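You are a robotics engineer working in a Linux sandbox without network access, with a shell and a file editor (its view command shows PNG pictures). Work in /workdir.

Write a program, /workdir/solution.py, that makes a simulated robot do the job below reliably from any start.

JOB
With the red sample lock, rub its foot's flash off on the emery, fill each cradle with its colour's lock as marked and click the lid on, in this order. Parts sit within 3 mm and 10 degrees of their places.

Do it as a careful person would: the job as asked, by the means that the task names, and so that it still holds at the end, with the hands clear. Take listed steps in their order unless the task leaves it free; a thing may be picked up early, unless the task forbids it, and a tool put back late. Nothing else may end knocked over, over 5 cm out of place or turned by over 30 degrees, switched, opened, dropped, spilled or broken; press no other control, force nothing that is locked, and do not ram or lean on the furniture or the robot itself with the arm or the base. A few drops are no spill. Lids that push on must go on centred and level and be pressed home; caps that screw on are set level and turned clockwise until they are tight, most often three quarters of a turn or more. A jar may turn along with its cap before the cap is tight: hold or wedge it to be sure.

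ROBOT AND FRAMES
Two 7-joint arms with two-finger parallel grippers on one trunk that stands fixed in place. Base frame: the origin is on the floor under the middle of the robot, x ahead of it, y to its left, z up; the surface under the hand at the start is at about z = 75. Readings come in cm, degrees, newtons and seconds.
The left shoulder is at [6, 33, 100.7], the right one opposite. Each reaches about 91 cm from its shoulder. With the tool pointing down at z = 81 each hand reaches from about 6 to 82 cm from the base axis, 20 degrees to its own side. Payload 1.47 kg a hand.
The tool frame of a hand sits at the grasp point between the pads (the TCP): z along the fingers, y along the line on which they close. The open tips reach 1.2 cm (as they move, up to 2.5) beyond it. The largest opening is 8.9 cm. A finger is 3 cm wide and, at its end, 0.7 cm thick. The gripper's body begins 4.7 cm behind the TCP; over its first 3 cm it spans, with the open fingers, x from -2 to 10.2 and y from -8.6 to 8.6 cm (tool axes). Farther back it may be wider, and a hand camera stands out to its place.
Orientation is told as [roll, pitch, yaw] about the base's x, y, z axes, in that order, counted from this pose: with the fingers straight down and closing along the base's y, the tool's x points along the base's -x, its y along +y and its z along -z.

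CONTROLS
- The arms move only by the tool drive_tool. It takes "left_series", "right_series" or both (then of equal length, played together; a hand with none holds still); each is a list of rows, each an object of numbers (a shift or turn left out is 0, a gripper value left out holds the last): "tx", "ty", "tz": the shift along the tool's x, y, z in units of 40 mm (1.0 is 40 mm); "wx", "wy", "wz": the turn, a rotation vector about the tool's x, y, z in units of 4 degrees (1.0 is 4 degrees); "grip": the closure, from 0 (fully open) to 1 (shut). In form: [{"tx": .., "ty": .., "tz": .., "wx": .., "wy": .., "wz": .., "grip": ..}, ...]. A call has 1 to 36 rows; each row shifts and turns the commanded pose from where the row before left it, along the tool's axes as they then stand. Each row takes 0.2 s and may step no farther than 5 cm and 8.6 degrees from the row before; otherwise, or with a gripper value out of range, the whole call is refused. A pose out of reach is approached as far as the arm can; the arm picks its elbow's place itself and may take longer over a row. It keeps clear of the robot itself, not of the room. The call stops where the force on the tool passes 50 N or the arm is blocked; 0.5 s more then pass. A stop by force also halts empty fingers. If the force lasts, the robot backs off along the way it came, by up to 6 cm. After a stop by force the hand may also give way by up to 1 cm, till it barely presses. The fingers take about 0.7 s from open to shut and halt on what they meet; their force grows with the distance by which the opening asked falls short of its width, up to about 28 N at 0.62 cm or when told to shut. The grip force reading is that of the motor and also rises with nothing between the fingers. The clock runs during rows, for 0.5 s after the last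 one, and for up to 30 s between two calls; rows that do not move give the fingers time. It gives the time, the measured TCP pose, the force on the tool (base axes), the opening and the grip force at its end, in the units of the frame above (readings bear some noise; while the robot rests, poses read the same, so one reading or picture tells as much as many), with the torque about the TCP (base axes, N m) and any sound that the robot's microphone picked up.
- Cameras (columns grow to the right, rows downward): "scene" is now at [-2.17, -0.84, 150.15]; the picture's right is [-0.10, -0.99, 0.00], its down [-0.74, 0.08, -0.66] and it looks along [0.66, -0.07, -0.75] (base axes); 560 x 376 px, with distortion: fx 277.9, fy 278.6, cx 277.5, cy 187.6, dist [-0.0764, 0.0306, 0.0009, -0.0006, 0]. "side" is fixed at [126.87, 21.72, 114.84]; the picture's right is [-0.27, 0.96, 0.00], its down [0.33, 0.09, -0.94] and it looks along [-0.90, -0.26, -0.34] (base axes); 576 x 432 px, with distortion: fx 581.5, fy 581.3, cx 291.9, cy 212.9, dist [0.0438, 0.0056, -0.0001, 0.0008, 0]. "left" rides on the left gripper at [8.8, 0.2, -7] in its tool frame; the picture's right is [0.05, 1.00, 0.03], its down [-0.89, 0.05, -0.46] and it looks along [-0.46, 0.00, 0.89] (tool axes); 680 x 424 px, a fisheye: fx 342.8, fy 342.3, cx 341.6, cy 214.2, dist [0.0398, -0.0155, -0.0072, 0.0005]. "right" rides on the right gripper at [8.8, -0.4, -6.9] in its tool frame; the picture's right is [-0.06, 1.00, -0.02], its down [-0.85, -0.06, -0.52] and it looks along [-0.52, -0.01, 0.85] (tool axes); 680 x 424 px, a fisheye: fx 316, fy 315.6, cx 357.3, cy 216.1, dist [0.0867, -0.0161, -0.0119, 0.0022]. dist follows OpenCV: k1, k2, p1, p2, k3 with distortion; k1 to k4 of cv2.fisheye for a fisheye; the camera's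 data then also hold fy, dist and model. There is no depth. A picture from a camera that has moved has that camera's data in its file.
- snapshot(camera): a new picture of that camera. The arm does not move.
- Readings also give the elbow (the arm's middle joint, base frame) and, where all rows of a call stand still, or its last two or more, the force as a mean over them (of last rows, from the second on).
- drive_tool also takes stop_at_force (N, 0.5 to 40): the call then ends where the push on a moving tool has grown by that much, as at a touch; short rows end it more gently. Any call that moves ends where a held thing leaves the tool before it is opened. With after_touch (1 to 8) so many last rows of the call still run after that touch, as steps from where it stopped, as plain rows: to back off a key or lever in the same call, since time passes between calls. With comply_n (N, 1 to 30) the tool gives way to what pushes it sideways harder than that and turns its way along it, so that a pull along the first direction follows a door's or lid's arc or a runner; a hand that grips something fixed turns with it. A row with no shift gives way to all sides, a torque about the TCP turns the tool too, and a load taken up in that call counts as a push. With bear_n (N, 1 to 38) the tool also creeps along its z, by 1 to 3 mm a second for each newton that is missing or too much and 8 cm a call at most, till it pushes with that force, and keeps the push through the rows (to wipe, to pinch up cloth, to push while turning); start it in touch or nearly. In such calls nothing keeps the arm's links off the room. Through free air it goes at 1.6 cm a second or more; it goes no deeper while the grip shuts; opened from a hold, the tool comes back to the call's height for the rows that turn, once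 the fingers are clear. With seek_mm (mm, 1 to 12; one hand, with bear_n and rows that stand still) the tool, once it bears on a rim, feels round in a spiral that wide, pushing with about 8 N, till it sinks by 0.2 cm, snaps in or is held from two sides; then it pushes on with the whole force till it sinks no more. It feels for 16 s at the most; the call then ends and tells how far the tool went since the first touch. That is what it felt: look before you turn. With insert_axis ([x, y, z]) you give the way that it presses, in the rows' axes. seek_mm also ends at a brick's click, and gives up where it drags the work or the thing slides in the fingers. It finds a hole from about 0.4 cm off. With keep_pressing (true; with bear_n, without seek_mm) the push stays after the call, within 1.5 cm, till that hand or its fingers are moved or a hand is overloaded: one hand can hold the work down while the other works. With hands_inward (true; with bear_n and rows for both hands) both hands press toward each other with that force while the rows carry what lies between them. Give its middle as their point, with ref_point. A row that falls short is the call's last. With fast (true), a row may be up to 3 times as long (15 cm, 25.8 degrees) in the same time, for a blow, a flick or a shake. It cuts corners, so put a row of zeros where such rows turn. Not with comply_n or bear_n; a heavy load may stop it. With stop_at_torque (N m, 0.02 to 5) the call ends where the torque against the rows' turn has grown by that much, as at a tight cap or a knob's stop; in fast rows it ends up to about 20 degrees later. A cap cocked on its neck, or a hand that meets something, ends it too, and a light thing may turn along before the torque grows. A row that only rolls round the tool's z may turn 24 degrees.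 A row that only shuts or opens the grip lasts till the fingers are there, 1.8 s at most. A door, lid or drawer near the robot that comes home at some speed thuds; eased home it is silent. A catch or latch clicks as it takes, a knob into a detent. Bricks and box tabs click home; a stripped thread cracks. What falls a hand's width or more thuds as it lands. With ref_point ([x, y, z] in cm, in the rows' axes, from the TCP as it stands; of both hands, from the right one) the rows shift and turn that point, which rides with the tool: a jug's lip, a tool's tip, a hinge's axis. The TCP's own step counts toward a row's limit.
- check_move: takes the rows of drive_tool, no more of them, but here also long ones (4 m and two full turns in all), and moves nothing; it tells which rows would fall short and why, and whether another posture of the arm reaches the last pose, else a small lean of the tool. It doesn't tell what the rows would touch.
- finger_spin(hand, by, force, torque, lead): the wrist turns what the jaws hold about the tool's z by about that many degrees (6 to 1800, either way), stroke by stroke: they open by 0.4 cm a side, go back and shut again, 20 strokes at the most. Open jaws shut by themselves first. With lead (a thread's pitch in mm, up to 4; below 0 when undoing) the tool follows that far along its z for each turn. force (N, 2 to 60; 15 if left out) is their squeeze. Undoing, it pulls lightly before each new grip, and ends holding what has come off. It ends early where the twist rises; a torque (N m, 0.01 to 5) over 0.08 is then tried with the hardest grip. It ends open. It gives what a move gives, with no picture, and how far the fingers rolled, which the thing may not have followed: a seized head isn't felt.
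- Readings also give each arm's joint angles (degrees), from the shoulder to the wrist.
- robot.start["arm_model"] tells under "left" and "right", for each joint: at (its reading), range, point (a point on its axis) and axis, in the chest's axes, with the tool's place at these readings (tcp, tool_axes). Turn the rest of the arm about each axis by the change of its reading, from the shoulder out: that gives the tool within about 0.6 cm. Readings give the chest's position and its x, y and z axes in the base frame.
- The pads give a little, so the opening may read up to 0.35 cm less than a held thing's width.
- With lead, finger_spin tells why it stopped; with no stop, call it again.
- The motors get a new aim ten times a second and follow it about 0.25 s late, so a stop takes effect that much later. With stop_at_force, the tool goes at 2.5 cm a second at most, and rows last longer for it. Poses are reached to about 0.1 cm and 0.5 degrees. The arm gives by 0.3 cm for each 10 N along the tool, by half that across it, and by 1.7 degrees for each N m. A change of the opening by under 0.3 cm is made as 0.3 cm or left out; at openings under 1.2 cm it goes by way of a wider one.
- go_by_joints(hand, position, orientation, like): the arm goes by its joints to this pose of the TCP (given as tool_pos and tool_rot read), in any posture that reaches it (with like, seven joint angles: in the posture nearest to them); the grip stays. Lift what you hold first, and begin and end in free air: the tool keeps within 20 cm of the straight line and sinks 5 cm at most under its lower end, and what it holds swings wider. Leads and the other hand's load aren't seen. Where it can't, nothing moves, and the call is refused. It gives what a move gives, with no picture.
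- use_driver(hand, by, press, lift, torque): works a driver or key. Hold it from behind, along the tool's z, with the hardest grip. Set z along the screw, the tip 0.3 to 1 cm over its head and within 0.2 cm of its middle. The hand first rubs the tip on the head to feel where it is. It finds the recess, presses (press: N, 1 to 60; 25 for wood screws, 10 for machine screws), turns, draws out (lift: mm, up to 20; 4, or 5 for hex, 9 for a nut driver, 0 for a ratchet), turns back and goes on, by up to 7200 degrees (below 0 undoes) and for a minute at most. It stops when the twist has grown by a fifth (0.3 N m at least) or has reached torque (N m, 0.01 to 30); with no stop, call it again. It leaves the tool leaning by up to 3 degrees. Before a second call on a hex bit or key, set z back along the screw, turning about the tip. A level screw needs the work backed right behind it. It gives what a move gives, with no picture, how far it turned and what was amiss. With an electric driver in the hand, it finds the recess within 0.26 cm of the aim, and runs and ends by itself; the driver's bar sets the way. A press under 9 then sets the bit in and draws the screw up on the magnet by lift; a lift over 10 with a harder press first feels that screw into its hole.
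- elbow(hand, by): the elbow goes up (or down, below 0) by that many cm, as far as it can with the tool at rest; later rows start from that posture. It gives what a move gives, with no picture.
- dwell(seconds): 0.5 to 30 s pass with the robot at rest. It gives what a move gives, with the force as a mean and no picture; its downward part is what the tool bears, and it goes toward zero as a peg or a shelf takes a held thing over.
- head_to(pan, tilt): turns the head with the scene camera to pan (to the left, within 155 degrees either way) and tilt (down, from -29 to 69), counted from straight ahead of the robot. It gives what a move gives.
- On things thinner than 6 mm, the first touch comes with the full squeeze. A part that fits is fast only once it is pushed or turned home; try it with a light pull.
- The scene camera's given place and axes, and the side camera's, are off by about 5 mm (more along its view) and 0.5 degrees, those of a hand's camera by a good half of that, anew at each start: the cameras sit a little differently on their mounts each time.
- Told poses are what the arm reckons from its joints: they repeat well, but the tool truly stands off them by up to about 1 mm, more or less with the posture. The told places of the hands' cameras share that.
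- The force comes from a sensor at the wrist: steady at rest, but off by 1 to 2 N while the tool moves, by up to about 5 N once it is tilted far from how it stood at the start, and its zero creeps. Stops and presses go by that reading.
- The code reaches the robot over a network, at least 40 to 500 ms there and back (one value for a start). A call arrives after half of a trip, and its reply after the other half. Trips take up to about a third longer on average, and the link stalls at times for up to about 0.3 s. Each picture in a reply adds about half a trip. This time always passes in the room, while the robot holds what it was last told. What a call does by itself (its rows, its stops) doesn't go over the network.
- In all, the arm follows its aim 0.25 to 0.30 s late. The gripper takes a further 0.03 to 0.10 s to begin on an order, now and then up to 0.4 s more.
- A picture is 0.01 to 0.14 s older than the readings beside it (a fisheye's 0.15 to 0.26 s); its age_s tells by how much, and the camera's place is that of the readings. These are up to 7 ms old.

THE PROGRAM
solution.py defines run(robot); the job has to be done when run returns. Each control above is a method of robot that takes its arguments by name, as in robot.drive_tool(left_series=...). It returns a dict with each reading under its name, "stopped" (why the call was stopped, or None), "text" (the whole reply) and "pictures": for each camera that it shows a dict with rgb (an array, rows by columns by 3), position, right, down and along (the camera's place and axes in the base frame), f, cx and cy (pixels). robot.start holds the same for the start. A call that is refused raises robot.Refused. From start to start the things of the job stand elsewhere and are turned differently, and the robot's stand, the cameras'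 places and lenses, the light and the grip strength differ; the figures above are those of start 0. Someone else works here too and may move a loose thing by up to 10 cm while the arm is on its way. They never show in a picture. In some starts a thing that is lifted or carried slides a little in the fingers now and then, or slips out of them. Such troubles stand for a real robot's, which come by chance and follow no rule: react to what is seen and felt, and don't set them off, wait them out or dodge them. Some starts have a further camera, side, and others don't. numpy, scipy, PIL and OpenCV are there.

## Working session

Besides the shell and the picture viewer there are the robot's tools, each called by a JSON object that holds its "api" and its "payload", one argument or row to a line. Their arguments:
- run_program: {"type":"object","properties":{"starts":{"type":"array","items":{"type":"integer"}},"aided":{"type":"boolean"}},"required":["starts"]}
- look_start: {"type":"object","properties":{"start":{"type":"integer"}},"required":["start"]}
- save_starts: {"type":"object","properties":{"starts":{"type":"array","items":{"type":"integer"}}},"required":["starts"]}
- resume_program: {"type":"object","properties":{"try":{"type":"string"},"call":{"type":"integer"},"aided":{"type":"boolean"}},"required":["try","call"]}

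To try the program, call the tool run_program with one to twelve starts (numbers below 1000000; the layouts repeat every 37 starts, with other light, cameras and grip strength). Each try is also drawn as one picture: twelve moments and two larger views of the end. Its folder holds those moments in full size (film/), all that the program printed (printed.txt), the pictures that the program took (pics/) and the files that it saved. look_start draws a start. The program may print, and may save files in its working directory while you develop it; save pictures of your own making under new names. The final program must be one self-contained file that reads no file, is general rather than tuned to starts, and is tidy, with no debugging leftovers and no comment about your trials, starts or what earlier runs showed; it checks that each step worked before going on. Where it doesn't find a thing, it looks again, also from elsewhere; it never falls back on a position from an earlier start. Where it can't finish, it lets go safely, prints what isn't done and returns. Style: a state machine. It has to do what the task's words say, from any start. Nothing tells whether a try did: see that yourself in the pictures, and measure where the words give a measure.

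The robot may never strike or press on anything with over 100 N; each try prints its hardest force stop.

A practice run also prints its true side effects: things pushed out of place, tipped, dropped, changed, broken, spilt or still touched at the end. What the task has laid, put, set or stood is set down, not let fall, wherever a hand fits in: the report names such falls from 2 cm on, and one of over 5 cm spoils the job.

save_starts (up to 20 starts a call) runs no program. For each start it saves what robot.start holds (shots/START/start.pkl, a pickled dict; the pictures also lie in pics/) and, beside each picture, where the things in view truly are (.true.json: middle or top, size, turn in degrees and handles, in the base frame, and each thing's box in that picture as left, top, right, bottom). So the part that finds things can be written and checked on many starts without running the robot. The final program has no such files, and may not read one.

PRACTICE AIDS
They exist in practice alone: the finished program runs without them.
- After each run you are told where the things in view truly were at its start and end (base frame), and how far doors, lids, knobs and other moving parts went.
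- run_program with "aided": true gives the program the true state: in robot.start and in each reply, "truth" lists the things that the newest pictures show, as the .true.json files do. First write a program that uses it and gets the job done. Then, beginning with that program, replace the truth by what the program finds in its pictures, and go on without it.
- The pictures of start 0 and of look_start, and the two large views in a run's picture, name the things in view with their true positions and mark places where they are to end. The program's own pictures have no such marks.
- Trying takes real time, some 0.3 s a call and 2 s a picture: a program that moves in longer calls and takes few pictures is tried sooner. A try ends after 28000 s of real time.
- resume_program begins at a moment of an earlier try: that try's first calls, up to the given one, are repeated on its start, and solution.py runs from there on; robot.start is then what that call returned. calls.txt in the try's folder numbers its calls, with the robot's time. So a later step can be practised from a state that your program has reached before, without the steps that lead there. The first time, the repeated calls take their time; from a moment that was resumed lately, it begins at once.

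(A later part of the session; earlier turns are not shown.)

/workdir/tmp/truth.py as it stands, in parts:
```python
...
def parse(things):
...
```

View /workdir/runs/061_start280/film.png

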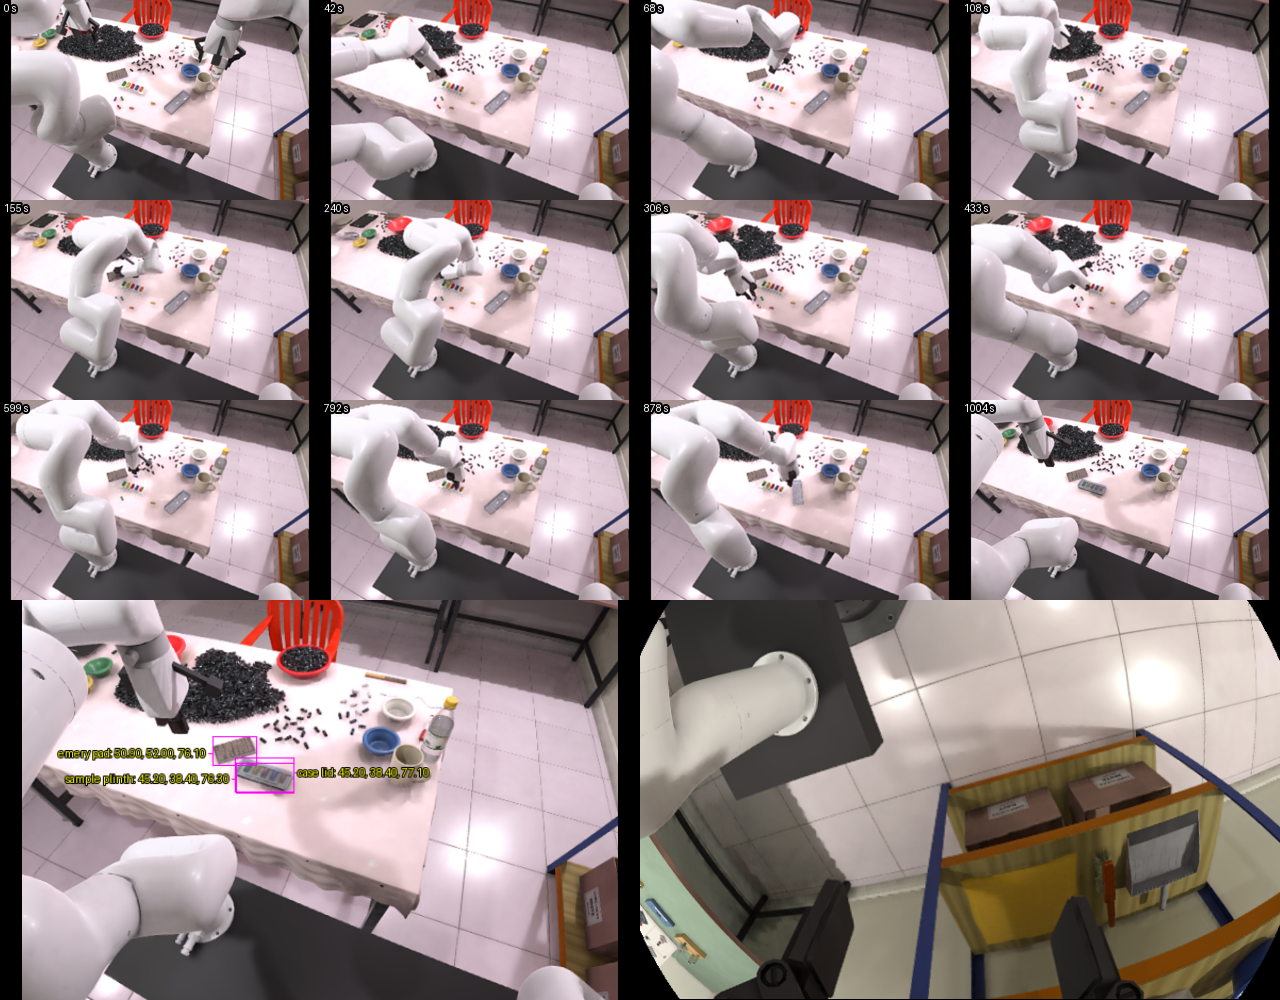

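```bash
cd /workdir && python3 - <<'EOF'
import ast,re,collections
s=open('solution.py').read(); t=ast.parse(s)
words=collections.Counter(re.findall(r'[A-Za-z_]\w*',s))
names=[]
for n in ast.walk(t):
    if isinstance(n,(ast.FunctionDef,ast.ClassDef)): names.append(n.name)
    if isinstance(n,(ast.Import,ast.ImportFrom)): names+= [a.asname or a.name for a in n.names]
for n in t.body:
    if isinstance(n,ast.Assign): names+=[x.id for tg in n.targets for x in ast.walk(tg) if isinstance(x,ast.Name)]
print('unused:',[n for n in names if words[n]<2])
for f in ast.walk(t):
    if isinstance(f,ast.FunctionDef):
        st={x.id for x in ast.walk(f) if isinstance(x,ast.Name) and isinstance(x.ctx,ast.Store)}
        ld={x.id for x in ast.walk(f) if isinstance(x,ast.Name) and isinstance(x.ctx,ast.Load)}
        u=st-ld-{'_'}
        if u: print(f.name,u)
EOF
grep -n "#" solution.py | grep -v -- "-----" | cut -c1-160
```

```text
unused: []
20:NEAR_SIDE = (0.85, 0.85, 1)  # brings a point of the table a little nearer to the robot
22:# Each colour's usual hue, and the mix of R, G and B in which it stands out from a pale ground.
31:LOCK_DRUMS = ((-1.15, 0.47, LOCK_RADIUS), (0.47, 0.93, 0.39), (0.93, 1.15, 0.49))  # from, to, radius
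33:DECK, SEAT, CRADLE_TOP = 0.92, 1.45, 1.9  # heights over the table
34:LID_HOME = 0.3  # the height of the lid's rim on the plinth
36:NARROW, WIDE = 1.9, 7.4  # openings for a lock and for the lid
38:SAG = 1.0  # room for the lid to slide down in the fingers
341:    return shift - np.clip(0.4 * shift, -0.1, 0.1)  # a small reading is partly noise
392:# A shape is a list of convex parts: (corners, colour mix). A part with no mix only hides others.
507:        # The fifth unknown is how far blur draws all edges inward.
551:        self.low[3] = math.radians(46)  # keeps the elbow short of straight
711:# A grasp is the tool's position and axes in the frame of the thing, and a cost.
751:        self.centre = None  # a point of the table amid the job's things
752:        self.places = {}  # of the things that lie or stand free on the table
753:        self.held = None  # the held thing's name, and the tool's position and axes in its frame
754:        self.worktop = None  # points that are known to be on the table
755:        self.setbacks = 0  # since the last step that was done
870:        if sight[2] > -1:  # a slanting look is for a face that can't be seen from above
913:        own = own + np.random.default_rng(self.setbacks).random(len(own)) * self.setbacks  # another way each time
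995:        self.order = None  # the cradles' colours along the plinth's +x
997:        self.origin = None  # where the held thing was taken from
1000:        self.laid = {}  # for each thing put on the plinth: the arm, the origin, its place and the grasp
1001:        self.step = self.prepare  # the state to go back to after a setback
1077:            elif name != 'plinth':  # the other things are sought round its last known place
1147:        if name in HUES:  # so narrow, the fingertips land on the cradle's walls
1168:        costs[strokes < 1] = np.inf  # too short to cut
1196:            if depth > 0.25:  # it rests on the cradle's end wall
1302:            if sunk > 0.45:  # the lock has crept back; the fingers would rub next
1304:            brisk = batch >= 2 and sunk < 0.22  # brisk strokes settle a foot that doesn't lie flat yet
1314:        swing = (0, 0, 20, -20)[(self.rubs - self.clean_looks - 1) % 4]  # a lamp's sheen moves with the view
1344:        sideways = np.abs(grasps_for(colour)[1][1:, 2, 1]) > 0.01  # such a lean is only for the edge of reach
1404:                arm.bear([{}] * 8, force, comply_n=2)  # a sideways push would jolt the plinth
1440:            offsets += UP * 0.8  # the fingertips stay over the locks
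```

```bash
cd /workdir && ls runs | awk -F_ '{a[$1]=a[$1]" "$2 ($3?"_"$3:"")} END{for(k in a) print k, a[k]}' | sort | tail -32 | sed 's/start//g'; echo; grep -l "Not done\|pale spot" runs/*/printed.txt | while read f; do d=$(dirname $f); echo "$d truth-in-code:$(grep -c truth $d/solution.py) :: $(grep 'Not done\|pale spot' $f | cut -c1-90)"; done; md5sum solution.py runs/061_start275/solution.py
```

```text
029  48 52 58
030  15 37 38 39 40 41 42 43 44 45 46 47
031  15 39 41 42
032  49 53 57
033  49 53 57
034  49 57
035  48 50 51 52 54 55 56 58 59 60 61 86
036  48
037  48
038  48 60 74 75 76 77 78 79 80 81 85 97
039  60
040  60
041  60
042  60
043  60
044  48 60 74 75 76 77 78 79 80 81 85 97
045  60
046  76
047  39 41 48 54 60 74 76 77 78 79 81 97
048  111 39 41 56 59 60 74 86
049  148 153 157 161 162 164 166 168 169 172
050  25 26 27 28 29 30 31 32 33 34 35 36
051  25
053  25 34 35
054  0
055  27 29 31 33
056  0 1 11 28 30 34
057  185 186 193 196 199 207 209 210 218 219 220 221
058  199
059  199
060  199 222 225 228 231 234 236 240 243 247 250 255
061  260 261 263 264 266 267 269 270 272 274 275 280

runs/018_start1 truth-in-code:2 :: Not done: clicking the lid on
runs/018_start2 truth-in-code:2 :: Not done: filling the red cradle, filling the green cradle, clicking the lid on
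runs/018_start3 truth-in-code:2 :: Not done: clicking the lid on
runs/018_start5 truth-in-code:2 :: Not done: rubbing the red lock's flash off, filling the red cradle, filling the orange cra
runs/020_start8 truth-in-code:2 :: Not done: rubbing the red lock's flash off, filling the red cradle, filling the orange cra
runs/021_start11 truth-in-code:2 :: Not done: rubbing the red lock's flash off, filling the red cradle, filling the orange cra
runs/021_start13 truth-in-code:2 :: Not done: rubbing the red lock's flash off, filling the red cradle, filling the orange cra
runs/022_start19 truth-in-code:2 :: Not done: rubbing the red lock's flash off, filling the red cradle, filling the orange cra
runs/024_start21 truth-in-code:2 :: Not done: rubbing the red lock's flash off, filling the orange cradle, filling the yellow 
runs/025_start15 truth-in-code:2 :: The red lock's foot still shows a pale spot after long rubbing.
runs/025_start21 truth-in-code:2 :: The red lock's foot still shows a pale spot after long rubbing.
runs/027_start15 truth-in-code:3 :: Not done: rubbing the red lock's flash off, filling the red cradle, filling the orange cra
runs/029_start48 truth-in-code:2 :: Not done: rubbing the red lock's flash off, filling the red cradle, filling the orange cra
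runs/029_start52 truth-in-code:2 :: Not done: rubbing the red lock's flash off, filling the red cradle, filling the orange cra
runs/032_start49 truth-in-code:2 :: Not done: rubbing the red lock's flash off, clicking the lid on
runs/032_start53 truth-in-code:2 :: Not done: rubbing the red lock's flash off, clicking the lid on
runs/032_start57 truth-in-code:2 :: Not done: rubbing the red lock's flash off, clicking the lid on
runs/033_start49 truth-in-code:2 :: Not done: rubbing the red lock's flash off, filling the orange cradle, clicking the lid on
runs/033_start53 truth-in-code:2 :: Not done: rubbing the red lock's flash off, filling the purple cradle, clicking the lid on
runs/033_start57 truth-in-code:2 :: Not done: rubbing the red lock's flash off, clicking the lid on
runs/050_start25 truth-in-code:0 :: Not done: rubbing the red lock's flash off, filling the red cradle, filling the orange cra
runs/050_start34 truth-in-code:0 :: The red lock's foot still shows a pale spot after long rubbing.
runs/055_start29 truth-in-code:2 :: The red lock's foot still shows a pale spot after long rubbing.
runs/055_start33 truth-in-code:2 :: The red lock's foot still shows a pale spot after long rubbing.
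runs/057_start199 truth-in-code:0 :: Not done: rubbing the red lock's flash off, filling the red cradle, filling the orange cra
7604727065cb85ddb99fc2dc7d73360a  solution.py
7604727065cb85ddb99fc2dc7d73360a  runs/061_start275/solution.py
```

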